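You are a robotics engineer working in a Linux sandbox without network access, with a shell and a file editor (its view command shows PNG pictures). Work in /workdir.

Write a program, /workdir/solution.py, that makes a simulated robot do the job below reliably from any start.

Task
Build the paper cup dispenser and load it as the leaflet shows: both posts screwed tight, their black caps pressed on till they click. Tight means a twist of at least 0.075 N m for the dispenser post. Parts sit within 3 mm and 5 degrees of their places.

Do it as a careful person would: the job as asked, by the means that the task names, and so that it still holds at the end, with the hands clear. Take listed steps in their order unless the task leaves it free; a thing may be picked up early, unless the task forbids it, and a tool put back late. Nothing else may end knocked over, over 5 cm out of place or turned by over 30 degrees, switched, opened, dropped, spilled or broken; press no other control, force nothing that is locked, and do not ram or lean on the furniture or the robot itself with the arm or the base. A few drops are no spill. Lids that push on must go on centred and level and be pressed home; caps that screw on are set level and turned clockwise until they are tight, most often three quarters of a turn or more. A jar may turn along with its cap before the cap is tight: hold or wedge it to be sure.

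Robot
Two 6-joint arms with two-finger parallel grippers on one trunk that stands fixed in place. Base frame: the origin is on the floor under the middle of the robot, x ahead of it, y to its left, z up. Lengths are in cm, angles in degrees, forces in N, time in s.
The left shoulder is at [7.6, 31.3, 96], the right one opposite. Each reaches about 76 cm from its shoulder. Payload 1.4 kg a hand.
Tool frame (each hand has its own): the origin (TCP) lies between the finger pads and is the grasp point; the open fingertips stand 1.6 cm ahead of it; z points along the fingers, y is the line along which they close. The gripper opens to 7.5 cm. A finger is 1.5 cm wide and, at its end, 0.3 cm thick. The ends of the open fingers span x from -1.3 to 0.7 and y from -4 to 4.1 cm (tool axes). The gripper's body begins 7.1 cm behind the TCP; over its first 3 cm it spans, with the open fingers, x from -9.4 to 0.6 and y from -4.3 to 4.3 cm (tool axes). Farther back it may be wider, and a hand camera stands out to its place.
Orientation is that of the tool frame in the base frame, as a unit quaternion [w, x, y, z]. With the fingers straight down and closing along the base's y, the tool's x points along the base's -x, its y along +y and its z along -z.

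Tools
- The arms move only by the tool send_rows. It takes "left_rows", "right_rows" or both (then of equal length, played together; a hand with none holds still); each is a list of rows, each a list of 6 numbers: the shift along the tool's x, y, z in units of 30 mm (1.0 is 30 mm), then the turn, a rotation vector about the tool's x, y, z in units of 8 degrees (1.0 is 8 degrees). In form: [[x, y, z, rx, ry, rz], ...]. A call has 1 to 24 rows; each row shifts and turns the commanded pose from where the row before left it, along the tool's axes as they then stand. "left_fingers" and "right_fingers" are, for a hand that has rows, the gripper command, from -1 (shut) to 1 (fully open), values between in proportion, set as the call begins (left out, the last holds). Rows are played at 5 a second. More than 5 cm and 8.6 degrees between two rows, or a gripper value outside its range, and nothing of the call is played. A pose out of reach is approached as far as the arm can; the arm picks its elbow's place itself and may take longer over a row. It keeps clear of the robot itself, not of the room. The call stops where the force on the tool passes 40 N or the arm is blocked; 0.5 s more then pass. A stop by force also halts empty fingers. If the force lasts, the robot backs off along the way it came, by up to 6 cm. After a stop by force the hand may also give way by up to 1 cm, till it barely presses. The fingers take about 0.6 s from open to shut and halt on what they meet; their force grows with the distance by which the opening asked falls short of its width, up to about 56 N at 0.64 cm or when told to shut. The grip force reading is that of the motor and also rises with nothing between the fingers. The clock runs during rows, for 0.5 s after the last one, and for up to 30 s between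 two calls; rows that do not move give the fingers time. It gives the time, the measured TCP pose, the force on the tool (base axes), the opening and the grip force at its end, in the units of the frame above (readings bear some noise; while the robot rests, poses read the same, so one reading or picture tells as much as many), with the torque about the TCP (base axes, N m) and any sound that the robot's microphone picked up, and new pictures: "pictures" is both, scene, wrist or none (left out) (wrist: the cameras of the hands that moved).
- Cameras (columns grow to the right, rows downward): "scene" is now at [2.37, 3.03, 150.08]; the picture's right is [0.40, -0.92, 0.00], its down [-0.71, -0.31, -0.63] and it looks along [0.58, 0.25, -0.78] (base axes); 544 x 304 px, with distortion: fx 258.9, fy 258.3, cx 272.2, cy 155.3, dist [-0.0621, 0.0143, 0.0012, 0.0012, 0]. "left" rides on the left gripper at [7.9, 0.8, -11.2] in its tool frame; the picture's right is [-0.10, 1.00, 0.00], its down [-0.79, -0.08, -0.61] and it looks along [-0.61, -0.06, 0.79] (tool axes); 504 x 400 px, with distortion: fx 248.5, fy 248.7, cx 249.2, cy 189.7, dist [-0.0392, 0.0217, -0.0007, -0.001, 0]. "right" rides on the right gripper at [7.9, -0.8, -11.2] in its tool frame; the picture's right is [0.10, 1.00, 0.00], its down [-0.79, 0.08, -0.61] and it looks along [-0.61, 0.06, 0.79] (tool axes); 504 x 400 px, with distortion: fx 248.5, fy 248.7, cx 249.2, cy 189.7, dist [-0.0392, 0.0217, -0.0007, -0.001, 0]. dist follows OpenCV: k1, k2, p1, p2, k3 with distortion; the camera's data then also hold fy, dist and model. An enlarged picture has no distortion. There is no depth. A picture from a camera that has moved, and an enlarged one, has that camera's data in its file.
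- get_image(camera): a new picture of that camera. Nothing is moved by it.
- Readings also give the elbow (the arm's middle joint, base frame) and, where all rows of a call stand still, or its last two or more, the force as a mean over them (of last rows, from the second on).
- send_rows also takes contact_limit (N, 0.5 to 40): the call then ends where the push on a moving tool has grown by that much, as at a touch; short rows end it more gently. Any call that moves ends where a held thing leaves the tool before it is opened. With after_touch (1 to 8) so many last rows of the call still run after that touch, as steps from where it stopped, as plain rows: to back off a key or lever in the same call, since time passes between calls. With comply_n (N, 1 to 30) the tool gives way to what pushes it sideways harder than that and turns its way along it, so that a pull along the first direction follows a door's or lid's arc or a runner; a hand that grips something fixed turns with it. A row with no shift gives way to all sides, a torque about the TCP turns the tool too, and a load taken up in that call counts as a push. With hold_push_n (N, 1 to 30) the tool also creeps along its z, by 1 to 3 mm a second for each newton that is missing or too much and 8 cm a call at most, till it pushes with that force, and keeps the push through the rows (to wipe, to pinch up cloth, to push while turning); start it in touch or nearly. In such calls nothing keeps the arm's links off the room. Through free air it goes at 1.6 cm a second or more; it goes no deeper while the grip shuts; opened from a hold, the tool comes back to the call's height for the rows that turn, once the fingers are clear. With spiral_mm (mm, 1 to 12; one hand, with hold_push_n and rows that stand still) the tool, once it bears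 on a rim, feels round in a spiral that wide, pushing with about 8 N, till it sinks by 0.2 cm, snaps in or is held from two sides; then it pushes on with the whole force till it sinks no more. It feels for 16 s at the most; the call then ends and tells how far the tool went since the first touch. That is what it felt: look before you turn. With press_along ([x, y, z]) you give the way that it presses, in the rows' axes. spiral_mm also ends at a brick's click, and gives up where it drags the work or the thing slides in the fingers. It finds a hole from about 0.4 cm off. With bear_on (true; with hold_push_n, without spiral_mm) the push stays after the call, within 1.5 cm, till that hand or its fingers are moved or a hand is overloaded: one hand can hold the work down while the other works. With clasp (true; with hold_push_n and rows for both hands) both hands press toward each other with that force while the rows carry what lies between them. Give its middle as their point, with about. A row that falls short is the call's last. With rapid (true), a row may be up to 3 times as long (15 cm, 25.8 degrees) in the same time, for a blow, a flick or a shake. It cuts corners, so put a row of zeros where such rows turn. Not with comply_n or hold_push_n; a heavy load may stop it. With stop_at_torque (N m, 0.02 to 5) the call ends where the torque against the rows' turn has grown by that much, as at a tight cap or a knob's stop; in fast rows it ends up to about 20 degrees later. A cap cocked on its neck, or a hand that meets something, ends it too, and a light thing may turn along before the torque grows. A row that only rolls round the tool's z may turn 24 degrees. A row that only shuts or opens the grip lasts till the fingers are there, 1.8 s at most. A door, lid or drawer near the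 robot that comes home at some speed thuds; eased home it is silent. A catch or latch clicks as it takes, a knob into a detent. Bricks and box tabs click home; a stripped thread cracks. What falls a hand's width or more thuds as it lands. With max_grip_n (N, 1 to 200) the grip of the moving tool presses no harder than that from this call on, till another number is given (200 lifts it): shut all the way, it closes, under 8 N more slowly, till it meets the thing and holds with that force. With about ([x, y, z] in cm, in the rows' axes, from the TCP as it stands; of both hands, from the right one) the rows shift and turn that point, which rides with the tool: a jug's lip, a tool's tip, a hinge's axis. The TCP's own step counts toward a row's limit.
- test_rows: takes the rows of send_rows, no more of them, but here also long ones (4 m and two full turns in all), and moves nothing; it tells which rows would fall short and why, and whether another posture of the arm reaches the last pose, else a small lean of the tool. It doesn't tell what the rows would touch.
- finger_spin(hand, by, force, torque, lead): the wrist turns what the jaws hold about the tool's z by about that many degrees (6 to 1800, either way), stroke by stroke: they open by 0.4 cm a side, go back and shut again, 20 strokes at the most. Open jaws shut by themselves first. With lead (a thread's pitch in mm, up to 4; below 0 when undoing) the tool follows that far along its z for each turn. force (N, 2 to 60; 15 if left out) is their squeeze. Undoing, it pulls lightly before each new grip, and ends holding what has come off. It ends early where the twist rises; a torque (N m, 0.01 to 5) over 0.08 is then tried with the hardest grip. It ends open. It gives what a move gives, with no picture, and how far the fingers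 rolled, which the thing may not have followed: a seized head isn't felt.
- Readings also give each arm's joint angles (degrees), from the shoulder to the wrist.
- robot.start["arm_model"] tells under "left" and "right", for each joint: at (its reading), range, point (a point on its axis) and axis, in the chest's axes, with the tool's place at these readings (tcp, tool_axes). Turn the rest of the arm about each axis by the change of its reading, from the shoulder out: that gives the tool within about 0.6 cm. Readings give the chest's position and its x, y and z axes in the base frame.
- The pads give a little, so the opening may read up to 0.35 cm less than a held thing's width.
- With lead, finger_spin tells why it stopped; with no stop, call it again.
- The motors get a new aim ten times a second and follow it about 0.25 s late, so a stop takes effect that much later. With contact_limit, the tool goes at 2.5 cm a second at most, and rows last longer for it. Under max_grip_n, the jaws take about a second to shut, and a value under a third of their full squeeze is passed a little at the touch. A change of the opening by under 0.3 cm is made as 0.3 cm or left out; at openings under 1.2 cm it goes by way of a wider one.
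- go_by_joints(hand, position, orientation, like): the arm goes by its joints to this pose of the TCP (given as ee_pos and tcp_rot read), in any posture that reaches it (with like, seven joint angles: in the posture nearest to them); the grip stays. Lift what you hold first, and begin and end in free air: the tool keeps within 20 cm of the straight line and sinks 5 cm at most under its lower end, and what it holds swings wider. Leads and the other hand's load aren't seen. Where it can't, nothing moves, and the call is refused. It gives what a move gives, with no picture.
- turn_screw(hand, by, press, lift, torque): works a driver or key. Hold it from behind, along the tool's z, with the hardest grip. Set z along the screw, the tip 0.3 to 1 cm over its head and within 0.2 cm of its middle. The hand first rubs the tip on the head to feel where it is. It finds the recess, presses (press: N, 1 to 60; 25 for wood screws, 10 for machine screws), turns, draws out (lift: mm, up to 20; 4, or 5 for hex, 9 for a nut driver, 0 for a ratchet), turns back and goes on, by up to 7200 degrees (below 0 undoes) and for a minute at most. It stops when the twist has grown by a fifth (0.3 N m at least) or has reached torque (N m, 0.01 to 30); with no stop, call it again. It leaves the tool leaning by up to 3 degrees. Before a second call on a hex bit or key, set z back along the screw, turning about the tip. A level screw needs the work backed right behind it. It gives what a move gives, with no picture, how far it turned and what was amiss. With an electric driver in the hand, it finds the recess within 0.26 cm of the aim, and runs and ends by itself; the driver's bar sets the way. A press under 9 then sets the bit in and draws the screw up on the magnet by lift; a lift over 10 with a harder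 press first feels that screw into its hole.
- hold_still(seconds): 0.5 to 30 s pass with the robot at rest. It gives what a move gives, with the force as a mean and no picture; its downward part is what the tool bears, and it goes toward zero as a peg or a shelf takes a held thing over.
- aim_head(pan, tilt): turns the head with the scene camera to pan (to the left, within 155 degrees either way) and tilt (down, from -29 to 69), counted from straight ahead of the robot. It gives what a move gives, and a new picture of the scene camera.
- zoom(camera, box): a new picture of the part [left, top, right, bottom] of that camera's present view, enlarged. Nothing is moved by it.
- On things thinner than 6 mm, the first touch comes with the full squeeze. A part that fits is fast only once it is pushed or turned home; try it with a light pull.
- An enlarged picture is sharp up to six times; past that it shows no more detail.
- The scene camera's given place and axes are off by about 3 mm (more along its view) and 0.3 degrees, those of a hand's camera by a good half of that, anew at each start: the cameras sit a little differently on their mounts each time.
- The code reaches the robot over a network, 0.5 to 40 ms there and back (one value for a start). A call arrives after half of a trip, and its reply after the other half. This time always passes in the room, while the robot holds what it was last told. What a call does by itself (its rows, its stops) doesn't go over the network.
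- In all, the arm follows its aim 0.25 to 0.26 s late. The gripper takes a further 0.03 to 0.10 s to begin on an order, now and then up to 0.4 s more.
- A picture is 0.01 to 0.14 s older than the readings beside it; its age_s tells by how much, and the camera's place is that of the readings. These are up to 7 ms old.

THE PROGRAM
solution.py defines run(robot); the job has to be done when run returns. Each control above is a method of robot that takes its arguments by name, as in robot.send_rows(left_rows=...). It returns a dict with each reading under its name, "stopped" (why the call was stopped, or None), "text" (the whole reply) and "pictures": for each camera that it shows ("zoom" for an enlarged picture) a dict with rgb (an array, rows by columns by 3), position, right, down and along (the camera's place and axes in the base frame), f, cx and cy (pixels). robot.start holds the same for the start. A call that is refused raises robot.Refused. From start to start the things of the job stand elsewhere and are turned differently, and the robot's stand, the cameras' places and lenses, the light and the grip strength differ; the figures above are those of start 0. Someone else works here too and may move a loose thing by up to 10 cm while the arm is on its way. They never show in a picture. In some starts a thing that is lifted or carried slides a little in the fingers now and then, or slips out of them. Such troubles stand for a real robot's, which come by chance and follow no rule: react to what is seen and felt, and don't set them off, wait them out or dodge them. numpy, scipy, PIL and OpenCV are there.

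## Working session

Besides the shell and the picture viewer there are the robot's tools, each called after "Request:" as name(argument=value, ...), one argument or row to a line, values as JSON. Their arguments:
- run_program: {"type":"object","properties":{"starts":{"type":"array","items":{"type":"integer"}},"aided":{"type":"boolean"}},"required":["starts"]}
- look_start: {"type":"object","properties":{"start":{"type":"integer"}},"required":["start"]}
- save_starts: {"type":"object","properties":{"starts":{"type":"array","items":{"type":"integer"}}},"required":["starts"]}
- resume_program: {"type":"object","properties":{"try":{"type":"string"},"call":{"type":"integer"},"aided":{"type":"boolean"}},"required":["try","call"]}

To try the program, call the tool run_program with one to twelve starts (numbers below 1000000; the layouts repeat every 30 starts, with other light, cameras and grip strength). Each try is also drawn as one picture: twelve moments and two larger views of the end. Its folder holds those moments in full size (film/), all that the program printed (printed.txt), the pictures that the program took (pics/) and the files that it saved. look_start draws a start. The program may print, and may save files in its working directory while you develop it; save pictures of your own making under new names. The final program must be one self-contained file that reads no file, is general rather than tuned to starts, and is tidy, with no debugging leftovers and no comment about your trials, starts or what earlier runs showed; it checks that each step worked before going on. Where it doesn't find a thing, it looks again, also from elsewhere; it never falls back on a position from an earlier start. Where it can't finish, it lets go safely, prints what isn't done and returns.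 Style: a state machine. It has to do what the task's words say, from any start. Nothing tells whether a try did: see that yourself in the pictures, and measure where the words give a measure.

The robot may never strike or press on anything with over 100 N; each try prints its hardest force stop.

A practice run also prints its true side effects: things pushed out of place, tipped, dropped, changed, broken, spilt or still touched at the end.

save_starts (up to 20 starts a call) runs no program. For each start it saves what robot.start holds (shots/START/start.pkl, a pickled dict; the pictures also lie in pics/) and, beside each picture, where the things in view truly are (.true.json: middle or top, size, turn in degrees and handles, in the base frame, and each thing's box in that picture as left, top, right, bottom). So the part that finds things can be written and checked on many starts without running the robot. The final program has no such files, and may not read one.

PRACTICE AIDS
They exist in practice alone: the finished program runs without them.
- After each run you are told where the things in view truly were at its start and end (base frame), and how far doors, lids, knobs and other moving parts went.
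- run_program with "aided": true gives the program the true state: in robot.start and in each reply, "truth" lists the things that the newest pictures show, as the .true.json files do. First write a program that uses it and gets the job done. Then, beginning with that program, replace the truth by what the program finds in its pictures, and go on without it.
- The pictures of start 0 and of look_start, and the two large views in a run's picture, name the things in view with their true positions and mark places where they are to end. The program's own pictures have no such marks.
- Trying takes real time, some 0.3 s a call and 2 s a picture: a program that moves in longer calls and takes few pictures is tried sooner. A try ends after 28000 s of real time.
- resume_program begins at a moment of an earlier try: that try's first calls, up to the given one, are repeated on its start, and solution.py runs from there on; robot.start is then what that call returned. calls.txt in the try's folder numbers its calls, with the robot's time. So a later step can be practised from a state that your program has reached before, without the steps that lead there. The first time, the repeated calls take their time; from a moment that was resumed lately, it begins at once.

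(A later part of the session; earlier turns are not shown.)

```bash
cd /workdir && cat src/70_job.py
```

```text
# ---------------------------------------------------------------- the job

Step = collections.namedtuple('Step', 'kind side text')
STEPS = [Step(POST, 1, 'left post screwed tight'), Step(POST, -1, 'right post screwed tight'),
         Step(BLUE_PLATE, 0, 'blue plate put on'), Step(COLLAR, 0, 'collar put in'), Step(TUBE, 0, 'tube put in'),
         Step(WHITE_PLATE, 0, 'white plate put on'),
         Step(CAP, 1, 'left cap pressed on'), Step(CAP, -1, 'right cap pressed on'),
         Step(CUPS, 0, 'cups loaded'), Step(LID, 0, 'lid pressed home')]
TIGHT = 0.11  # N m
STROKE = 120
THREAD = 1440  # degrees from the start of a post's thread to its end
HOVER = 1.8  # height over the first rim at which a part is brought in
AWKWARD = 4.0  # the cost of a plan from which on one by way of the table is sought
TRIES = 4  # to get a part past a rim, before it is brought in anew
PATIENCE = 8  # setbacks in one step

# Poses of the left hand, as place, bearing and tilt; the right one mirrors them.
LOOKOUTS = [((28, 45, 101), -33, 36), ((26, 36, 103), -10, 8), ((36, 50, 103), -65, 25), ((36, 30, 106), 5, 30)]
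CALIBRATION = [((32, 30, 96), 0, 10), ((34, 20, 92), -60, 20), ((40, 32, 95), 10, 30)]


def mirrored(arm, place, bearing, tilt):
    sign = np.sign(ARM_BASE[arm.side][1])
    return tool_pose(np.multiply(place, (1, sign, 1)), bearing * sign, tilt)


class Job:
    """The state machine. Each state is a method that returns the next one."""

    def __init__(self, robot):
        self.link = Link(robot)
        self.bench = Bench(self.link)
        self.arms, self.belief, self.foot = self.link.arms, self.link.belief, self.bench.foot
        self.planner = Planner(self.arms, self.bench)
        self.fitted = []
        self.step, self.part, self.plan, self.rim, self.cameras = STEPS[0], None, None, None, None
        self.on_foot = False
        self.setbacks = self.misses = self.turned = self.yaw = 0
        self.setbacks_before_pick = 0

    # ------------------------------------------------------------ helpers

    @property
    def due(self):
        return STEPS[len(self.fitted)]

    @property
    def fitting(self):
        return self.step.kind.fitting

    @property
    def arm(self):
        return self.plan.arm

    @property
    def helper(self):
        return next(arm for arm in self.arms.values() if arm is not self.arm)

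    def look(self, *views, expected=()):
        """Takes pictures, each given as a camera and the points to enlarge, and corrects all poses by them."""
        return self.bench.correct(self.bench.pictures(*views), expected)

    def travel(self, arm, goal):
        route = self.planner.route(arm, goal, arm.opening, arm.load)
        if route is None:
            arm.line(self.planner.way_out(arm), step=1)
            raise Setback('no free way for the %s arm' % arm.side)
        ensure(arm.follow(*route))
        if arm.fell_short:
            raise Setback('the %s arm did not get there' % arm.side)

    def watch(self, arm, points, across=None):
        """Takes an arm to where its camera sees some points, and tells whether it could."""
        for lookout in self.planner.lookouts(arm, points, across)[:2]:
            route = self.planner.route(arm, lookout, arm.opening)
            if route:
                ensure(arm.follow(*route))
                return True
        return False

    def park(self, arm, lookout=LOOKOUTS[0]):
        goal = mirrored(arm, *lookout)
        if gap(arm.pose, goal)[0] > 3:
            self.travel(arm, goal)
        if arm.held is None and arm.opening < FULL_OPENING - 0.3:
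            arm.open(FULL_OPENING)

    def seat(self, height):
        """The pose in the foot's frame of the present part when it is over its place, at some height."""
        return pose((self.step.side * POST_SPAN, 0, height), turn_z(self.yaw))

    def over(self, height):
        """The pose of the hand at which the part in it is over its place, at some height."""
        return self.foot.pose @ self.seat(height) @ inverse(self.part.local)

    def offset(self):
        """Where the part is: sideways from its place, and up from the foot."""
        return apply(inverse(self.foot.pose), self.part.position) - self.seat(0)[:3, 3]

    def depth(self):
        """The least height down to which the hand can go with the part."""
        heights = np.arange(self.fitting.released, self.fitting.seat - 0.3, -0.2)
        tools, opening = np.array([self.over(height) for height in heights]), release_opening(self.plan.grasp)
        room = self.planner.room(self.arm, joints_for(self.arm.side, tools), opening, skip=[self.part])
        free = (joint_room(self.arm.hand.joints(tools)) > 1.5) & (room > 0.3)
        return heights[max(np.argmin(np.r_[free, False]) - 1, 0)]

    def holds(self):
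        return max(self.plan.grasp.width - 0.6, 0.02) < self.arm.opening < self.plan.grasp.width + 0.4

    def check_hold(self):
        if not self.holds():
            raise Setback('the %s is not in the fingers' % self.part.name)

    def check_slide(self, *cameras):
        before = self.part.local
        if not self.bench.find_in_hand(self.arm, *cameras) or differ(before, self.part.local, 1.2, 8):
            raise Setback('the %s has slid in the fingers' % self.part.name)

    def adopt(self, plan):
        self.plan, self.part, self.yaw = plan, plan.part, azimuth((inverse(self.foot.pose) @ plan.place)[:3, 0])

    def goal(self):
        """The pose at which the hand may let go of the present part, and how far it has to come down to it."""
        place = self.foot.pose @ pose((self.step.side * POST_SPAN, 0, self.fitting.released))
        return place, self.fitting.rims[0].height + HOVER - self.fitting.released

    def built_by_then(self):
        """Stand-ins for the parts that are yet to be fitted before the present one."""
        steps = STEPS[len(self.fitted):STEPS.index(self.step)]
        return [Body(kind.name, pose((side * POST_SPAN, 0, kind.fitting.seat)), kind.shape, self.foot)
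                for kind, side, _ in steps]

    def spares(self):
        """The parts that would do for the present step: one that is on the foot already, else those on the table."""
        parts = [part for part in self.bench.of(self.step.kind) if part.located and part not in self.fitted]
        parts.sort(key=lambda part: -self.step.side * part.position[1])
        return [part for part in parts if part.parent is self.foot] or parts

    def relay(self, part, first_leg):
        return self.planner.relay(part, *self.goal(), first_leg, self.built_by_then())

    # ------------------------------------------------------------ states: finding and planning

    def start(self):
        for arm in self.arms.values():
            arm.line(mirrored(arm, *LOOKOUTS[0]), step=4.5)
        self.search()
        return self.calibrate

    def search(self):
        """Looks for what is missing, from one pair of lookouts after another."""
        for lookout in LOOKOUTS:
            if self.bench.missing:
                for arm in self.arms.values():
                    self.park(arm, lookout)
                self.bench.survey()
        for arm in self.arms.values():
            self.park(arm)

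    def calibrate(self):
        for arm in self.arms.values():
            for lookout in CALIBRATION:
                route = self.planner.route(arm, mirrored(arm, *lookout), arm.opening)
                if route and route[1].min() > 1.5:
                    ensure(arm.follow(*route))
                    self.look((arm.side,))
            self.park(arm)
        return self.review

    def take_stock(self):
        """Clears the view and makes sure that all things are where they are thought to be."""
        for arm in self.arms.values():
            self.park(arm)
        self.bench.check()
        if not all(part.located for part in self.bench.parts if part.kind is not LEAFLET):
            self.bench.survey()
        self.search()
        if not self.foot.located:
            raise Setback('the foot is not to be seen')

    def review(self):
        if len(self.fitted) == len(STEPS):
            return self.withdraw
        self.take_stock()
        return self.redirect if self.part and self.arm.held else self.look_ahead

    def withdraw(self):
        for arm in self.arms.values():
            self.park(arm)
        return None

    def look_ahead(self):
        """Moves a part out from where the growing dispenser would keep the hands from it."""
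        for self.step in STEPS[len(self.fitted) + 1:]:
            for part in self.spares():
                with self.planner.imagining(self.built_by_then()):
                    cut_off = norm(part.middle - self.foot.position) < 20 and not self.planner.can_pick(part)
                if cut_off and self.setbacks < 3:
                    self.bench.examine(part)
                    plan = part.located and self.relay(part, functools.partial(self.planner.transfer, part))
                    if plan:
                        self.adopt(plan)
                        return self.pick
        return self.choose

    def choose(self):
        """Finds the part for the step that is due and a way to take it to its place, if need be by way of the table."""
        self.step = self.due
        for part in self.spares():
            if part.parent is None:
                self.bench.examine(part)
        if not self.spares():
            raise Setback('the %s is not to be seen' % self.step.kind.name)
        plans = [self.planner.transfer(part, *self.goal()) for part in self.spares()]
        plan = next((plan for plan in plans if plan and plan.cost < AWKWARD), None)
        if plan is None:
            relays = [self.relay(part, functools.partial(self.planner.transfer, part)) for part in self.spares()]
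            plan = cheapest(plans + relays)
        if plan is None:
            raise Setback('no way to take the %s to its place' % self.step.kind.name)
        self.adopt(plan)
        return self.pick

    def redirect(self):
        """Plans anew for the part in hand, as it now sits in the fingers."""
        width = self.plan.grasp.width
        plan = self.planner.delivery(self.arm, width, *self.goal()) if self.step is self.due else None
        if plan is None or self.setbacks - self.setbacks_before_pick >= 3:
            plan = self.relay(self.part, functools.partial(self.planner.deposit, self.arm, width)) or plan
        if plan is None:
            raise Setback('no way to put the %s down' % self.part.name)
        self.adopt(plan)
        return self.carry if plan.direct else self.set_down

    # ------------------------------------------------------------ states: taking and carrying

    def pick(self):
        arm, part, grasp = self.arm, self.part, self.plan.grasp

        def tool(back):
            return backed(part.pose @ self.plan.pick @ grasp.tool, back)

        self.planner.regrets.append((arm, arm.hand.joints(raised(tool(0), 3))))
        arm.open(grasp.opening)
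        self.travel(arm, tool(APPROACH))
        self.belief.loosen(part, (0.1, 0.1, 0.1, 0.5, 0.5, 0))
        self.look((arm.side,), (arm.side, part.corners()), expected=[part])
        ensure(arm.line(tool(1.8), step=1.5))
        self.look((arm.side, part.corners()), expected=[part])
        ensure(arm.line(tool(0), step=1))
        arm.settle(tool(0), slack=vec(0.08, 0.08, 0.12, 1.2, 1.2, 1.2), tries=5)
        if norm(arm.miss(tool(0))) > 0.7:
            raise Setback('the hand does not get to the %s' % part.name)
        arm.grip(part.kind.grip)
        self.check_hold()
        self.on_foot = part.parent is self.foot
        part.put(part.pose @ self.plan.pick, arm.hand)
        self.bench.place(part, part.pose, arm.hand, slip_spread(part))
        arm.held, arm.as_taken = part, part.local
        caught = self.on_foot and self.offset()[2] < self.fitting.caught and lean(part.pose) < 5
        if caught and part.kind in (POST, CAP, LID):
            self.adopt(self.plan._replace(place=part.pose))
            return self.screw if part.kind is POST else self.press
        return self.lift

    def lift(self):
        """Lifts the part clear of what it stood on, and again if it has slid back down in the fingers."""
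        clear = self.part.bottom + (self.fitting.rims[0].height + HOVER - self.offset()[2] if self.on_foot else 3)
        for _ in range(3):
            ensure(self.arm.line(raised(self.arm.pose, clear - self.part.bottom), step=1))
            self.check_hold()
            self.bench.find_in_hand(self.arm)
            if self.part.bottom > clear - 1.2:
                break
        self.planner.regrets.pop()
        self.turned, self.misses, self.setbacks_before_pick = 0, 0, self.setbacks
        return self.redirect if self.plan.direct else self.set_down

    def set_down(self):
        """Puts the part on the table, to take it another way."""
        arm, part, place = self.arm, self.part, self.plan.place
        self.travel(arm, raised(place, 2.5) @ inverse(part.local))
        self.check_hold()
        self.bench.find_in_hand(arm)
        self.look((arm.side,))
        ensure(arm.line(raised(place, 1) @ inverse(part.local), step=1))
        slack = vec(0.3, 0.3, 0.3, 1.5, 1.5, 5)
        arm.settle(raised(place, 0.6) @ inverse(part.local), part.local[:3, 3], slack, tries=3)
        arm.feed(raised(place, -0.3) @ inverse(part.local), part.local[:3, 3], push=0.5)
        self.let_go()
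        self.bench.place(part, part.pose, None, rest_spread(part))
        arm.line(backed(arm.pose), step=1.2)
        self.setbacks += 1
        return self.review if self.setbacks <= PATIENCE else self.give_up

    def carry(self):
        arm, part, helper = self.arm, self.part, self.helper
        self.rim = self.fitting.rims[0]
        self.travel(arm, self.over(self.rim.height + HOVER))
        self.check_hold()
        self.check_slide()
        self.look((arm.side,), ('scene', self.foot.corners((0, 20))), expected=[self.foot])
        self.cameras = [arm.side, 'scene']
        self.look_close()
        lowest = self.over(self.depth())
        spaces = [arm.space_at(tool) for tool in (blend(arm.pose, lowest, 0.5), lowest, backed(lowest))]
        with self.planner.imagining(spaces):
            if self.watch(helper, self.zone(), part.position - arm.camera.position):
                self.look((helper.side,))
                self.cameras = [arm.side, helper.side]
                self.check_slide(helper.side)
        return self.align

    # ------------------------------------------------------------ states: fitting

    def zone(self):
        return self.part.corners((self.rim.level - 2.5, min(self.part.kind.height, self.rim.level + 3)))

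    def look_close(self):
        """Sees how the part stands to the present rim."""
        self.check_hold()
        if self.look(*[(camera, self.zone()) for camera in self.cameras]).match(self.part)[0] < SEEN:
            self.check_slide(*self.cameras[1:])

    @property
    def tip(self):
        """The point of the part, in the tool's axes, that meets the present rim."""
        return apply(self.part.local, (0, 0, self.rim.level))

    @property
    def slack(self):
        """How closely the part has to be placed and turned."""
        return vec(self.rim.slack, self.rim.slack, 0.25, 0.9, 0.9, 5.4 if self.part.kind.round else 9 * self.rim.slack)

    def lower(self, height, slack=None, wiggles=(0.8, 1.3, 1.8)):
        """Lowers the part to a height, wiggling it where it is held up, and tells whether it got there."""
        for force in wiggles:
            there = self.arm.feed(self.over(height), self.tip, slack)
            if there or self.arm.fell_short:
                return there
            self.arm.wiggle(self.tip, force, 0 if self.part.kind.round else 2 * force)
            self.check_hold()
        return self.arm.feed(self.over(height), self.tip, slack)

    def align(self):
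        """Brings the part just over the present rim."""
        if self.rim is self.fitting.rims[0]:
            ensure(self.arm.line(self.over(self.rim.height + 1), step=1))
        else:
            self.lower(self.rim.height + 0.8, 2.5 * self.slack, wiggles=())
        for _ in range(3):
            self.bench.expect_slip(self.part, 0.3)
            self.look_close()
            before = self.offset()
            self.arm.settle(self.over(self.rim.height + 0.35), self.tip, self.slack, tries=6)
            if norm(self.offset() - before) < 0.11 + self.rim.slack:
                break
        return self.insert

    def insert(self):
        """Takes the part past the present rim."""
        part, rims = self.part, self.fitting.rims
        past = self.fitting.caught if self.rim is rims[-1] else self.rim.height - 0.5
        if self.lower(max(self.rim.height - 0.6, past - 0.1), self.slack):
            self.lower(past - 0.1)
        self.bench.expect_slip(part)
        self.look_close()
        straight = lean(part.pose) < 6 and norm(self.offset()[:2]) < 0.25 + 4 * self.rim.slack
        if straight and self.offset()[2] < past + 0.1:
            self.misses = 0
            if self.rim is not rims[-1]:
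                self.rim = rims[rims.index(self.rim) + 1]
                return self.align
            return self.screw if part.kind is POST else self.slide
        self.misses += 1
        if self.misses % TRIES == 0 or self.arm.fell_short:
            raise Setback('the %s does not go in' % part.name)
        ensure(self.arm.line(raised(self.arm.pose, self.rim.height + 1.2 - self.offset()[2]), step=1))
        self.bench.find_in_hand(self.arm)
        return self.align

    def slide(self):
        """Takes the part as far down to its seat as the hand can go."""
        depth = self.depth()
        self.lower(max(depth, self.fitting.seat + 0.4))
        self.lower(depth, wiggles=())
        return self.press if self.part.kind in (CAP, LID) else self.release

    def press(self):
        """Presses the lid home, or a cap until it clicks."""
        for force in (10, 15, 20, 24) if self.part.kind is CAP else (15,):
            if not self.clicked():
                self.arm.press(self.tip, force)
        return self.release

    def clicked(self):
        return self.part.kind is CAP and ('snap' in self.link.sounds or 'click' in self.link.sounds)

    def screw(self):
        """Turns the post until the full twist has ended two strokes at the thread's end, or six in a row."""
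        arm, post = self.arm, self.part
        self.park(self.helper)
        tools, at, first, last = self.planner.strokes(arm, post, self.over(1.5), STROKE)
        self.mount(1.5)

        def sweep(start, end, rise, **options):
            picks = np.linspace(start, end, 2 + abs(start - end) // 2).round().astype(int)[1:]
            return arm.run([arm.hand.joints(raised(tools[k], rise)) for k in picks], **options)

        stops_in_a_row = stops_at_end = 0
        for stroke in range(60):
            if stroke:
                sweep(at, first, 0.1, opening=2.8, wait=2)
                arm.settle(tools[first], slack=vec(0.25, 0.25, 0.6, 2, 2, 2), tries=2)
                at = first
            grip = post.kind.grip * max(1, self.turned / (THREAD + 240))  # harder where the fingers slip
            reply = sweep(at, last, -0.3, free=False, opening=0, wait=4, max_grip_n=grip, stop_at_torque=TIGHT)
            self.check_hold()
            before, at = at, int(np.argmin([gap(tool, arm.pose)[1] for tool in tools]))
            self.turned += gap(tools[before], tools[at])[1]
            stopped = 'torque' in (reply['stopped'] or '')
            stops_in_a_row = (stops_in_a_row + 1) * stopped
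            stops_at_end += stopped and self.turned > THREAD + 50
            if stops_at_end == 2 or stops_in_a_row == 6:
                return self.release
            if self.turned > THREAD + 1200:
                break
        self.turned = 0
        raise Setback('the post does not get tight')

    def mount(self, height):
        """Takes the part to be at its place on the foot, at some height."""
        spread = np.diag((0.04, 0.04, 0.04, 0.3, 0.3, 0 if self.part.kind.round else 0.4))
        self.bench.place(self.part, self.foot.pose @ self.seat(height), self.foot, spread)
        self.arm.held = None

    def let_go(self):
        self.arm.open(release_opening(self.plan.grasp))
        self.arm.held = None

    def release(self):
        self.let_go()
        self.mount(self.fitting.seat)
        self.arm.line(backed(self.arm.pose), step=1.2)
        return self.inspect

    def sits_right(self):
        part = self.part
        self.belief.loosen(self.foot, (0.05, 0.05, 0, 0, 0, 0.4))
        if not self.bench.find_on_foot(part, self.seat(self.fitting.seat), CAMERAS):
            return False
        tilt = angle_between(part.pose[:3, 2], self.foot.pose[:3, 2])
        return self.offset()[2] < self.fitting.seat + 0.4 and norm(self.offset()[:2]) < 0.35 and tilt < 4

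    def inspect(self):
        """Sees whether the part sits as it should. In doubt, it looks from elsewhere and finds the foot anew."""
        part, zone = self.part, self.part.corners()
        right = self.sits_right()
        for arm in (self.arm, self.helper):
            if not right and self.watch(arm, zone):
                right = self.sits_right()
        if not right and not part.located:
            self.mount(self.fitting.seat)
            self.take_stock()
            right = self.sits_right()
        if not right:
            raise Setback('the %s does not sit right' % part.name)
        if part.kind is CAP and not self.clicked():
            raise Setback('the cap has not clicked')
        self.mount(self.fitting.seat)
        self.fitted.append(part)
        self.part, self.link.sounds, self.planner.regrets = None, '', []
        self.setbacks = self.misses = self.turned = self.planner.unrest = 0
        return self.review

    # ------------------------------------------------------------ states: setbacks

    def after(self, trouble):
        """The state that follows a setback."""
        print('Setback: %s.' % trouble)
        self.setbacks += 1
        self.planner.unrest += 0.4
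        return self.recover if self.setbacks <= PATIENCE else self.give_up if self.setbacks <= PATIENCE + 2 else None

    def recover(self):
        """Gets the hands out of the way, with the part if it is still held."""
        if self.part:
            arm, part = self.arm, self.part
            at_place = norm(self.offset()[:2]) < 2 and self.offset()[2] < self.fitting.rims[0].height + HOVER + 1
            if arm.held and self.holds():
                if at_place:
                    self.park(self.helper)
                    arm.line(raised(arm.pose, self.fitting.rims[0].height + HOVER - self.offset()[2]), step=1)
                self.bench.find_in_hand(arm)
            else:
                if arm.held:
                    part.located, arm.held = False, None
                if arm.opening < release_opening(self.plan.grasp) - 0.3:
                    self.let_go()
                if not part.located:
                    part.put(part.pose)
                    if at_place:
                        self.park(arm)
                        if not self.bench.find_on_foot(part, self.seat(self.fitting.seat), CAMERAS):
                            part.put(part.pose)
        return self.review

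    def give_up(self):
        """Puts down what is held and draws the hands back."""
        if self.part and self.arm.held and self.holds():
            planner, part = self.planner, self.part
            places = [place for tilt in part.kind.tilts
                      for place in itertools.islice(planner.stopovers(part, tilt), 100)]
            plans = (planner.deposit(self.arm, self.plan.grasp.width, place, 2.5) for place in places)
            plan = next(filter(None, plans), None)
            if plan:
                self.plan = plan
                self.set_down()
        return self.withdraw


def ensure(reply):
    if reply['stopped']:
        raise Setback('a move was ' + reply['stopped'].split(';')[0])


def run(robot):
    job = Job(robot)
    state = job.start
    while state:
        try:
            state = state()
        except (Setback, robot.Refused, ValueError, IndexError) as trouble:
            state = job.after(trouble)
    undone = [step.text for step in STEPS[len(job.fitted):]]
    print('Not done: %s.' % ', '.join(undone) if undone else 'The dispenser is built and loaded.')
```

```bash
cd /workdir && cat src/00_head.py src/10_geometry.py src/20_shapes.py src/25_parts.py
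```

```text
"""Builds and loads the paper cup dispenser."""
import collections
import contextlib
import functools
import itertools
import math

import cv2
import numpy as np
from numpy.linalg import norm
from scipy import ndimage
from scipy.sparse.csgraph import dijkstra
from scipy.spatial import ConvexHull
from scipy.spatial.distance import cdist
from scipy.spatial.transform import Rotation
# ---------------------------------------------------------------- geometry
# Lengths are in cm and angles in degrees. A pose is a 4x4 matrix.


def vec(*values):
    return np.array(values, float)


def unit(v):
    return np.asarray(v, float) / max(norm(v), 1e-9)


def turn(rotvec):
    """Rotation matrix of a rotation vector."""
    return cv2.Rodrigues(np.radians(np.asarray(rotvec, float)))[0]


def rotvec(matrix):
    return Rotation.from_matrix(matrix).as_rotvec(degrees=True)


def turn_x(angle):
    return turn((angle, 0, 0))


def turn_y(angle):
    return turn((0, angle, 0))


def turn_z(angle):
    return turn((0, 0, angle))


def angle_between(a, b):
    return math.degrees(math.acos(np.clip(unit(a) @ unit(b), -1, 1)))


def azimuth(v):
    return math.degrees(math.atan2(v[1], v[0]))


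def heading(angle):
    return vec(math.cos(math.radians(angle)), math.sin(math.radians(angle)), 0)


def pose(position=(0, 0, 0), rotation=None):
    out = np.eye(4)
    out[:3, 3] = position
    if rotation is not None:
        out[:3, :3] = rotation
    return out


def inverse(p):
    return pose(-p[:3, :3].T @ p[:3, 3], p[:3, :3].T)


def apply(p, points):
    return np.asarray(points, float) @ p[:3, :3].T + p[:3, 3]


def shifted(p, offset):
    return pose(p[:3, 3] + offset, p[:3, :3])


def raised(p, height):
    return shifted(p, vec(0, 0, height))


def twist(step):
    """Pose of a small step: shift, then rotation vector. It also takes a stack of steps."""
    out = np.zeros(step.shape[:-1] + (4, 4))
    rotations = Rotation.from_rotvec(step[..., 3:].reshape(-1, 3), degrees=True).as_matrix()
    out[..., :3, :3], out[..., :3, 3], out[..., 3, 3] = rotations.reshape(step.shape[:-1] + (3, 3)), step[..., :3], 1
    return out


def untwist(p):
    return np.r_[p[:3, 3], rotvec(p[:3, :3])]


def blend(a, b, share):
    delta = rotvec(a[:3, :3].T @ b[:3, :3])
    return pose(a[:3, 3] + share * (b[:3, 3] - a[:3, 3]), a[:3, :3] @ turn(share * delta))


def gap(a, b):
    """Distance and angle between two poses."""
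    return norm(a[:3, 3] - b[:3, 3]), norm(rotvec(a[:3, :3].T @ b[:3, :3]))


def differ(a, b, distance, angle):
    return (np.array(gap(a, b)) > (distance, angle)).any()


def lean(p):
    """How far a pose's z axis is from upright."""
    return angle_between(p[:3, 2], UP)


UP = vec(0, 0, 1)
FINGERS_DOWN = np.diag([-1.0, 1.0, -1.0])


def tool_pose(position, bearing=0.0, tilt=0.0, bank=0.0):
    """Fingers down, the camera on the side opposite to bearing, tips tilted toward bearing."""
    return pose(position, turn_z(bearing) @ turn_y(-tilt) @ turn_x(bank) @ FINGERS_DOWN)
# ---------------------------------------------------------------- shapes
# A shape is a list of solids. Each solid tells how far points are from it and which edges
# it shows to an eye.

CELL = 0.025


def distance_grid(outlines, holes=(), border=1.5):
    """Signed distance to a plane figure on a grid, and the grid's origin."""
    low = np.vstack(outlines).min(0) - border
    size = ((np.vstack(outlines).max(0) + border - low) / CELL).astype(int) + 1
    mask = np.zeros(size[::-1], np.uint8)
    for figures, value in ((outlines, 1), (holes, 0)):
        for figure in figures:
            cv2.fillPoly(mask, [np.round((figure - low) / CELL * 16).astype(np.int32)], value, shift=4)
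    grid = ndimage.distance_transform_edt(1 - mask) - ndimage.distance_transform_edt(mask)
    return (grid * CELL).astype(np.float32), low


def grid_distance(grid, low, a, b):
    column, row = (a - low[0]) / CELL + 0.5, (b - low[1]) / CELL + 0.5
    c, r = np.clip(column, 0, grid.shape[1] - 1), np.clip(row, 0, grid.shape[0] - 1)
    return grid[r.astype(int), c.astype(int)] + np.hypot(column - c, row - r) * CELL


def circle(x, y, radius, start=0.0, end=360.0, count=48):
    a = np.radians(np.linspace(start, end, count, endpoint=end - start < 360))
    return np.c_[x + radius * np.cos(a), y + radius * np.sin(a)]


def along_outline(outline, z, spacing):
    """Evenly spaced points and tangents on a closed outline."""
    closed = np.vstack([outline, outline[:1]])
    sides = np.diff(closed, axis=0)
    length = np.r_[0, np.cumsum(norm(sides, axis=1))]
    count = max(8, int(length[-1] / spacing))
    s = (np.arange(count) + 0.5) * length[-1] / count
    points = np.c_[np.interp(s, length, closed[:, 0]), np.interp(s, length, closed[:, 1]), np.full(count, z)]
    return points, np.c_[sides[np.searchsorted(length, s) - 1], np.zeros(count)]


class Lathe:
    """A solid of revolution. The profile lists (radius, z); edges are those of its corners that show."""
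    clear = False

    def __init__(self, profile, edges=None, at=(0.0, 0.0)):
        self.profile, self.at = np.array(profile, float), vec(*at, 0)
        self.rings = self.profile if edges is None else self.profile[list(edges)]
        self.rings = self.rings[self.rings[:, 0] > 0]
        self.grid, self.origin = distance_grid([self.profile, self.profile * (-1, 1)])
        radius = self.profile[:, 0].max()
        self.low = self.at + (-radius, -radius, self.profile[:, 1].min())
        self.high = self.at + (radius, radius, self.profile[:, 1].max())
        self.corners = np.vstack([np.c_[circle(*at, r, count=24), np.full(24, z)] for r, z in self.profile])

    def distance(self, p):
        radius = np.hypot(p[..., 0] - self.at[0], p[..., 1] - self.at[1])
        return grid_distance(self.grid, self.origin, radius, p[..., 2])

    def edges(self, eye, spacing):
        for radius, z in self.rings:
            a = np.linspace(0, 2 * np.pi, max(10, int(2 * np.pi * radius / spacing)), endpoint=False)
            yield (self.at + np.c_[radius * np.cos(a), radius * np.sin(a), np.full(len(a), z)],
                   np.c_[-np.sin(a), np.cos(a), np.zeros(len(a))])
        eye = eye - self.at
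        for (r0, z0), (r1, z1) in zip(self.profile, self.profile[1:]):
            if z1 - z0 < 0.3 or min(r0, r1) <= 0:
                continue
            cosine = (r0 + (r1 - r0) / (z1 - z0) * (eye[2] - z0)) / max(norm(eye[:2]), 1e-6)
            if abs(cosine) >= 1:
                continue
            count = max(2, int((z1 - z0) / spacing))
            share = (np.arange(count)[:, None] + 0.5) / count
            for sign in (-1, 1):
                out = heading(azimuth(eye) + sign * math.degrees(math.acos(cosine)))
                line = (r1 - r0) * out + (z1 - z0) * UP
                yield self.at + r0 * out + z0 * UP + share * line, np.tile(line, (count, 1))


class Glass(Lathe):
    """A clear tube. Only edges with both their faces to one side show, and they all run with that side alike."""
    clear = True

    def edges(self, eye, spacing):
        for points, tangents in super().edges(eye, spacing):
            outward, normals = points * (1, 1, 0), np.cross(tangents, eye - points)
            to_wall = np.sign(self.profile.mean(0) - np.c_[norm(outward, axis=1), points[:, 2]])
            side = np.sign((normals * outward).sum(1)) * to_wall[:, 0] + np.sign(normals[:, 2]) * to_wall[:, 1]
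            yield points[side != 0], (tangents * side[:, None])[side != 0]


class Slab:
    """A flat figure with holes, between two heights."""
    clear = False

    def __init__(self, outline, holes, bottom, top):
        self.outlines, self.bottom, self.top = [outline] + list(holes), bottom, top
        self.grid, self.origin = distance_grid([outline], holes)
        self.low, self.high = np.r_[outline.min(0), bottom], np.r_[outline.max(0), top]
        self.corners = np.vstack([np.c_[outline, np.full(len(outline), z)] for z in (bottom, top)])

    def distance(self, p):
        flat = grid_distance(self.grid, self.origin, p[..., 0], p[..., 1])
        upright = np.maximum(self.bottom - p[..., 2], p[..., 2] - self.top)
        return np.where((flat > 0) & (upright > 0), np.hypot(flat, upright), np.maximum(flat, upright))

    def edges(self, eye, spacing):
        for outline in self.outlines:
            for z in (self.bottom, self.top):
                yield along_outline(outline, z, spacing)


class Hull:
    """The convex hull of some points. It hides things and is in the way, but has no edges to fit."""
    clear = False

    def __init__(self, corners):
        self.corners = np.array(corners, float)
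        self.planes = np.unique(ConvexHull(self.corners).equations.round(5), axis=0)
        self.low, self.high = self.corners.min(0), self.corners.max(0)

    def distance(self, p):
        return (p @ self.planes[:, :3].T + self.planes[:, 3]).max(-1)

    def edges(self, eye, spacing):
        return ()


class Balls:
    """Some spheres, given as rows of x, y, z and radius."""
    clear = False

    def __init__(self, balls):
        self.balls = balls
        self.low, self.high = (balls[:, :3] - balls[:, 3:]).min(0), (balls[:, :3] + balls[:, 3:]).max(0)

    def distance(self, p):
        batches = np.array_split(p.reshape(-1, 3), 1 + p.size // 6000)
        distances = [(cdist(batch, self.balls[:, :3]) - self.balls[:, 3]).min(1) for batch in batches]
        return np.concatenate(distances).reshape(p.shape[:-1])


def box(x, y, z):
    return Hull(list(itertools.product(x, y, z)))


def rounded_rectangle(length, width, radius):
    x, y = length / 2 - radius, width / 2 - radius
    corners = ((x, y, 0), (-x, y, 90), (-x, -y, 180), (x, -y, 270))
    return np.vstack([circle(cx, cy, radius, a, a + 90, 9) for cx, cy, a in corners])


def blocked(points, eye, solid, margin):
    """Which points the solid hides from the eye; all in the solid's own frame."""
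    ray = eye - points
    length = norm(ray, axis=1)
    ray = ray / length[:, None]
    pad = max(margin, 0)
    safe = np.where(np.abs(ray) < 1e-6, 1e-6, ray)
    a, b = (solid.low - pad - points) / safe, (solid.high + pad - points) / safe
    enter = np.maximum(np.minimum(a, b).max(1), 0.03)
    leave = np.minimum(np.maximum(a, b).min(1), length)
    hit = np.flatnonzero(leave > enter)
    out = np.zeros(len(points), bool)
    if len(hit):
        t = enter[hit, None] + (leave - enter)[hit, None] * np.linspace(0.01, 1, 28) ** 1.5
        out[hit] = (solid.distance(points[hit, None] + t[..., None] * ray[hit, None]) < margin).any(1)
    return out


class Body:
    """Something with a pose in its parent's frame, and perhaps a shape."""

    def __init__(self, name, local, shape=(), parent=None):
        self.name, self.local, self.shape, self.parent = name, local, shape, parent

    @property
    def pose(self):
        return self.local if self.parent is None else self.parent.pose @ self.local

    @property
    def position(self):
        return self.pose[:3, 3]

    def put(self, world, parent=None):
        self.parent = parent
        self.local = world.copy() if parent is None else inverse(parent.pose) @ world

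    def basis(self):
        """The steps of the body that its terms in the filter stand for."""
        return np.eye(6)

    def correct(self, change):
        self.local = self.local @ twist(change)

    def corners(self, heights=None):
        """The corners of the box round the body, or round its stretch between two heights."""
        ranges = np.c_[np.min([s.low for s in self.shape], 0), np.max([s.high for s in self.shape], 0)]
        return apply(self.pose, list(itertools.product(ranges[0], ranges[1], heights or ranges[2])))

    def rides_on(self, other):
        return self is other or (self.parent is not None and self.parent.rides_on(other))

    def distance(self, points):
        local = apply(inverse(self.pose), points)
        return np.min([solid.distance(local) for solid in self.shape], axis=0)

    def hides(self, points, eye, margin):
        back = inverse(self.pose)
        points, eye = apply(back, points), apply(back, eye)
        out = np.zeros(len(points), bool)
        for solid in self.shape:
            if not solid.clear:
                out |= blocked(points, eye, solid, margin)
        return out


def skin_and_core(shape):
    """Points spread over a shape's surface, and a few spread over its inside."""
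    low, high = np.min([s.low for s in shape], 0), np.max([s.high for s in shape], 0)
    lines = [np.linspace(a, b, int((b - a) / 0.15) + 2) for a, b in zip(low, high)]
    grid = np.stack(np.meshgrid(*lines), -1).reshape(-1, 3)
    depth = np.min([solid.distance(grid) for solid in shape], 0)
    skin, core = grid[np.abs(depth) < 0.07], grid[depth < max(0.5 * depth.min(), -0.3)]
    skin = skin[np.argsort(-norm(skin - (low + high) / 2, axis=1))]
    skin = skin[np.unique(np.floor(skin / 0.9), axis=0, return_index=True)[1]]
    return skin, np.random.default_rng(0).choice(core, 48)
# ---------------------------------------------------------------- the parts
# Each part has its origin in the middle of its underside as the leaflet has it, and z up.

TABLE = 73.0
POST_SPAN = 5.2
# The points of the tool that take long, short and low things.
PAD, FINGERTIP, NAIL = vec(0, 0, 0), vec(0.15, 0, 0.9), vec(0.15, 0, 1.2)

Grasp = collections.namedtuple('Grasp', 'tool width opening cost')

# Heights of a part's origin over the foot's on its way down: where it meets each rim that may hold it up, where it
# is past all of them and can't fall off, the highest at which the hand may let go, and where it ends.
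Fitting = collections.namedtuple('Fitting', 'rims caught released seat')
Rim = collections.namedtuple('Rim', 'height slack level', defaults=(0.04, 0))  # the level of the part that meets it

# Colours as logarithms of brightness, green over red and blue over green, against the table's: mean and spread.
GREEN = ((-0.5, 0.44, -0.28), (0.5, 0.1, 0.08))
CREAM = ((0.25, -0.017, -0.04), (0.35, 0.02, 0.018))
PAPER = ((0.2, -0.015, -0.015), (0.3, 0.03, 0.03))
WHITE = ((0.25, 0.01, 0.0), (0.2, 0.035, 0.03))
CHALK = ((-0.1, 0.05, 0.02), (0.35, 0.025, 0.035))
BLUE = ((-0.8, 0.42, 0.7), (0.5, 0.15, 0.25))
GREY = ((-0.6, 0.08, 0.03), (0.35, 0.08, 0.07))
BLACK = ((-1.35, 0.05, 0.06), (0.5, 0.09, 0.08))
SHADED_BLACK = ((-2.3, 0.05, 0.04), (0.5, 0.12, 0.12))
STEEL = ((-0.4, 0.1, -0.04), (0.35, 0.12, 0.09))
GLASS = ((-0.2, 0.11, 0.0), (0.35, 0.04, 0.04))
GLASS_ON_GREEN = ((-0.4, 0.3, -0.13), (0.3, 0.07, 0.05))


def grasps(places, tilts, width, opening, point):
    """Grasps at some places on a part, each given as a position, a bearing and a cost."""
    return [Grasp(tool_pose(place, bearing, tilt) @ pose(-point), width, opening, cost + (tilt / 90) ** 2)
            for place, bearing, cost in places for tilt in tilts]


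def round_grasps(costs, width, opening, point=PAD, widest=98):
    """Grasps across a round part, given as costs by height, at all tilts up to the widest."""
    places = [((0, 0, z), 0, cost) for z, cost in costs.items()]
    return grasps(places, np.arange(-widest, widest + 1, 7), width, opening, point)


def wall_grasps(radius, z, angles, width, cost):
    """Pinches of a ring's wall, with one finger inside it."""
    places = [(radius * heading(angle) + z * UP, angle + side, cost) for angle in angles for side in (-90, 90)]
    return grasps(places, np.arange(-14, 57, 7), width, width + 1.8, FINGERTIP)


def plate_grasps(bore):
    """Grasps by an ear, by the ring or across it: deep for a plate on its supports, shallow for one that lies flat."""
    out = []
    for z, cost in ((0.4, 0), (1.08, 1)):
        out += grasps([((-5, 0, z), 0, cost)], np.arange(-28, 57, 7), 2.6, 4.6, FINGERTIP)
        for tilt in range(-28, 57, 7):  # by the far ear: the more the hand leans over the plate, the less it sees of it
            out += grasps([((5.2, 0, z), 0, cost + 0.3 + max(tilt - 35, 0) / 10)], [tilt], 2.6, 4.6, FINGERTIP)
        out += wall_grasps((bore + 3.6) / 2, z, (70, 90, 110), 3.6 - bore, cost + 0.8)
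        across = [((0, 0, z), bearing, cost + 5) for bearing in (-50, -30, 30, 50)]
        out += grasps(across, np.arange(0, 57, 7), 7.2, 7.5, FINGERTIP)
    return out


def ring_plate(bore, hole):
    ear, ring = 1.3, 3.6
    neck = math.degrees(math.asin(ear / ring))
    half = np.vstack([circle(POST_SPAN, 0, ear, -90, 90, 17), circle(0, 0, ring, neck, 180 - neck, 33)])
    holes = [circle(0, 0, bore, count=72), circle(POST_SPAN, 0, hole), circle(-POST_SPAN, 0, hole)]
    return [Slab(np.vstack([half, -half]), holes, 0, 0.8)]


def stud(x):
    return Lathe([(0, 1.2), (0.3, 1.2), (0.3, 2.22), (0, 2.3)], at=(x, 0))


class Kind:
    """A kind of thing: its shape and colours, the tilts and heights at which it rests, how it is held and fitted."""

    def __init__(self, name, shape, colours, tilts=(0,), lifts=(0,), count=1, flips=False,
                 holds=(), grip=0, fitting=None):
        self.name, self.shape, self.colours, self.tilts, self.count = name, shape, colours, tilts, count
        self.grasps, self.grip, self.fitting = holds, grip, fitting
        self.round = isinstance(shape[0], Lathe)
        self.height = max(solid.high[2] for solid in shape)
        self.size = norm(shape[0].high - shape[0].low)
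        self.step = np.clip(self.size / 30, 0.25, 1.2)  # of the grid on which it is sought
        self.turns = [pose(rotation=turn_z(angle)) for angle in range(0, 360, 10 if self.round else 180)]
        self.sides = [pose()] + ([self.flip] if flips else [])
        self.skin, self.core = skin_and_core(shape)
        self.rests = [raised(self.rest(tilt), lift) for tilt in tilts for lift in lifts]

    @property
    def flip(self):
        return pose((0, 0, self.height), turn_x(180))

    def rest(self, tilt):
        """The pose at which it rests, at some tilt, with its middle over the origin."""
        tilted = pose(rotation=turn_x(tilt)) @ pose((0, 0, -self.height / 2))
        return raised(tilted, -min(apply(tilted, solid.corners)[:, 2].min() for solid in self.shape))

    def yaws(self, rest, step):
        """Turns about the upright that make a rest look different, so far apart that its ends move by a step."""
        level = abs(rest[2, 2]) > 0.99
        span = 180 if level or (abs(rest[2, 2]) < 0.01 and len(self.sides) > 1) else 360
        count = 1 if level and self.round else int(math.radians(span) * self.size / step)
        return np.linspace(0, span, count, endpoint=False)


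LEAFLET = Kind('leaflet', [Slab(rounded_rectangle(42, 30.4, 0.1), [], 0, 0.3)], [PAPER], tilts=(60,))
BOARD = Kind('board', [Slab(rounded_rectangle(22, 27, 0.2), [], 0, 0.8)], [GREEN], count=2)
FOOT = Kind('foot', [Slab(rounded_rectangle(15.2, 9.6, 2), [], 0, 1.2), stud(POST_SPAN), stud(-POST_SPAN)], [CREAM])
POST = Kind('post',
            [Lathe([(0, 0), (0.9, 0), (0.9, 7.2), (0.6, 7.2), (0.6, 16.4), (0.4, 16.4), (0.4, 18.6), (0, 18.6)])],
            [STEEL, GLASS_ON_GREEN, GREEN], tilts=(0, 90), count=2,
            holds=round_grasps({8.6: 0.1, 10.4: 0, 12.2: 0, 13.7: 0.2, 15.2: 0.4}, 1.2, 3.6)
            + round_grasps({8.6: 2, 12.2: 2}, 1.2, 3.6, NAIL, 140), grip=35,
            fitting=Fitting([Rim(2.3)], 1.9, 1.6, 1.2))
BLUE_PLATE = Kind('blue plate', ring_plate(2.65, 0.65), [BLUE], lifts=(0, 0.8), flips=True,
                  holds=plate_grasps(2.65), grip=60, fitting=Fitting([Rim(19.8, 0.08), Rim(17.6)], 17.0, 13.0, 8.4))
COLLAR = Kind('collar', [Lathe([(2.3, 0), (2.55, 0), (2.55, 0.8), (3.05, 0.8), (3.05, 2.2), (2.8, 2.2), (2.8, 1.2),
                                (2.3, 1.2)])],
              [GREY], tilts=(0, 180),
              holds=round_grasps({1.9: 0}, 6.1, 7.5, FINGERTIP) + wall_grasps(2.9, 2.28, [90], 0.3, 0.5), grip=20,
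              fitting=Fitting([Rim(9.2)], 8.8, 8.4, 8.4))
TUBE = Kind('tube', [Glass([(2.52, 0), (2.75, 0), (2.75, 10), (2.52, 10)])],
            [GLASS, GLASS_ON_GREEN], tilts=(0, 74, 90), flips=True,
            holds=round_grasps({5.5: 0.2, 7.0: 0, 8.2: 0, 9.0: 0.3}, 5.5, 7.5), grip=20,
            fitting=Fitting([Rim(10.6)], 10.1, 9.6, 9.6))
WHITE_PLATE = Kind('white plate', ring_plate(2.82, 0.45), [WHITE], lifts=(0, 0.8), flips=True,
                   holds=plate_grasps(2.82), grip=60, fitting=Fitting([Rim(19.8)], 18.6, 17.6, 17.6))
CAP = Kind('cap', [Lathe([(0.42, 0), (0.85, 0), (0.85, 1.64), (0.5, 2), (0, 2), (0, 1.4), (0.42, 1.4)],
                         edges=(0, 1, 2, 3))],
           [BLACK, SHADED_BLACK], tilts=(0, 90, 180), count=2,
           holds=round_grasps({1.35: 0}, 1.7, 3.7, FINGERTIP) + round_grasps({1.0: 0.5}, 1.7, 3.7, NAIL, 154), grip=60,
           fitting=Fitting([Rim(19.8)], 19.2, 18.55, 18.4))
CUPS = Kind('cups', [Lathe([(0, 0), (1.65, 0), (2.25, 4.3), (2.42, 4.3), (2.42, 11.2), (2.2, 11.2), (1.6, 7), (0, 7)],
                           edges=(1, 3, 4, 5))],
            [CHALK], tilts=(0, 72, 90, 180),
            holds=round_grasps({7.0: 0.6, 8.6: 0.3, 10.0: 0}, 4.84, 7.2)
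            + round_grasps({5.6: 1}, 4.84, 7.2, widest=154), grip=12,
            fitting=Fitting([Rim(19.6, 0.2), Rim(15.3, 0.06, 4.3)], 14.6, 14.0, 5.4))
LID = Kind('lid', [Lathe([(0, 0), (2.48, 0), (2.48, 0.7), (2.75, 0.7), (2.75, 1), (0.68, 1.3), (0.68, 1.8),
                          (0.85, 1.8), (0.85, 2.8), (0, 2.8)],
                         edges=(1, 3, 4, 7, 8))],
           [BLUE], tilts=(0, 136, 180),
           holds=round_grasps({2.4: 0}, 1.7, 3.7, FINGERTIP), grip=60, fitting=Fitting([Rim(19.6)], 19.3, 19.05, 18.9))
KINDS = [LEAFLET, BOARD, FOOT, BLUE_PLATE, LID, WHITE_PLATE, CUPS, COLLAR, CAP, TUBE, POST]  # the plainest to see first


class Part(Body):
    """A thing of some kind. Its parent is None on the table, else the hand or the foot that carries it."""

    def __init__(self, kind, local):
        super().__init__(kind.name, local, kind.shape)
        self.kind, self.located, self.score = kind, False, 0

    @property
    def middle(self):
        return apply(self.pose, (0, 0, self.kind.height / 2))

    @property
    def bottom(self):
        return apply(self.pose, self.shape[0].corners)[:, 2].min()
```

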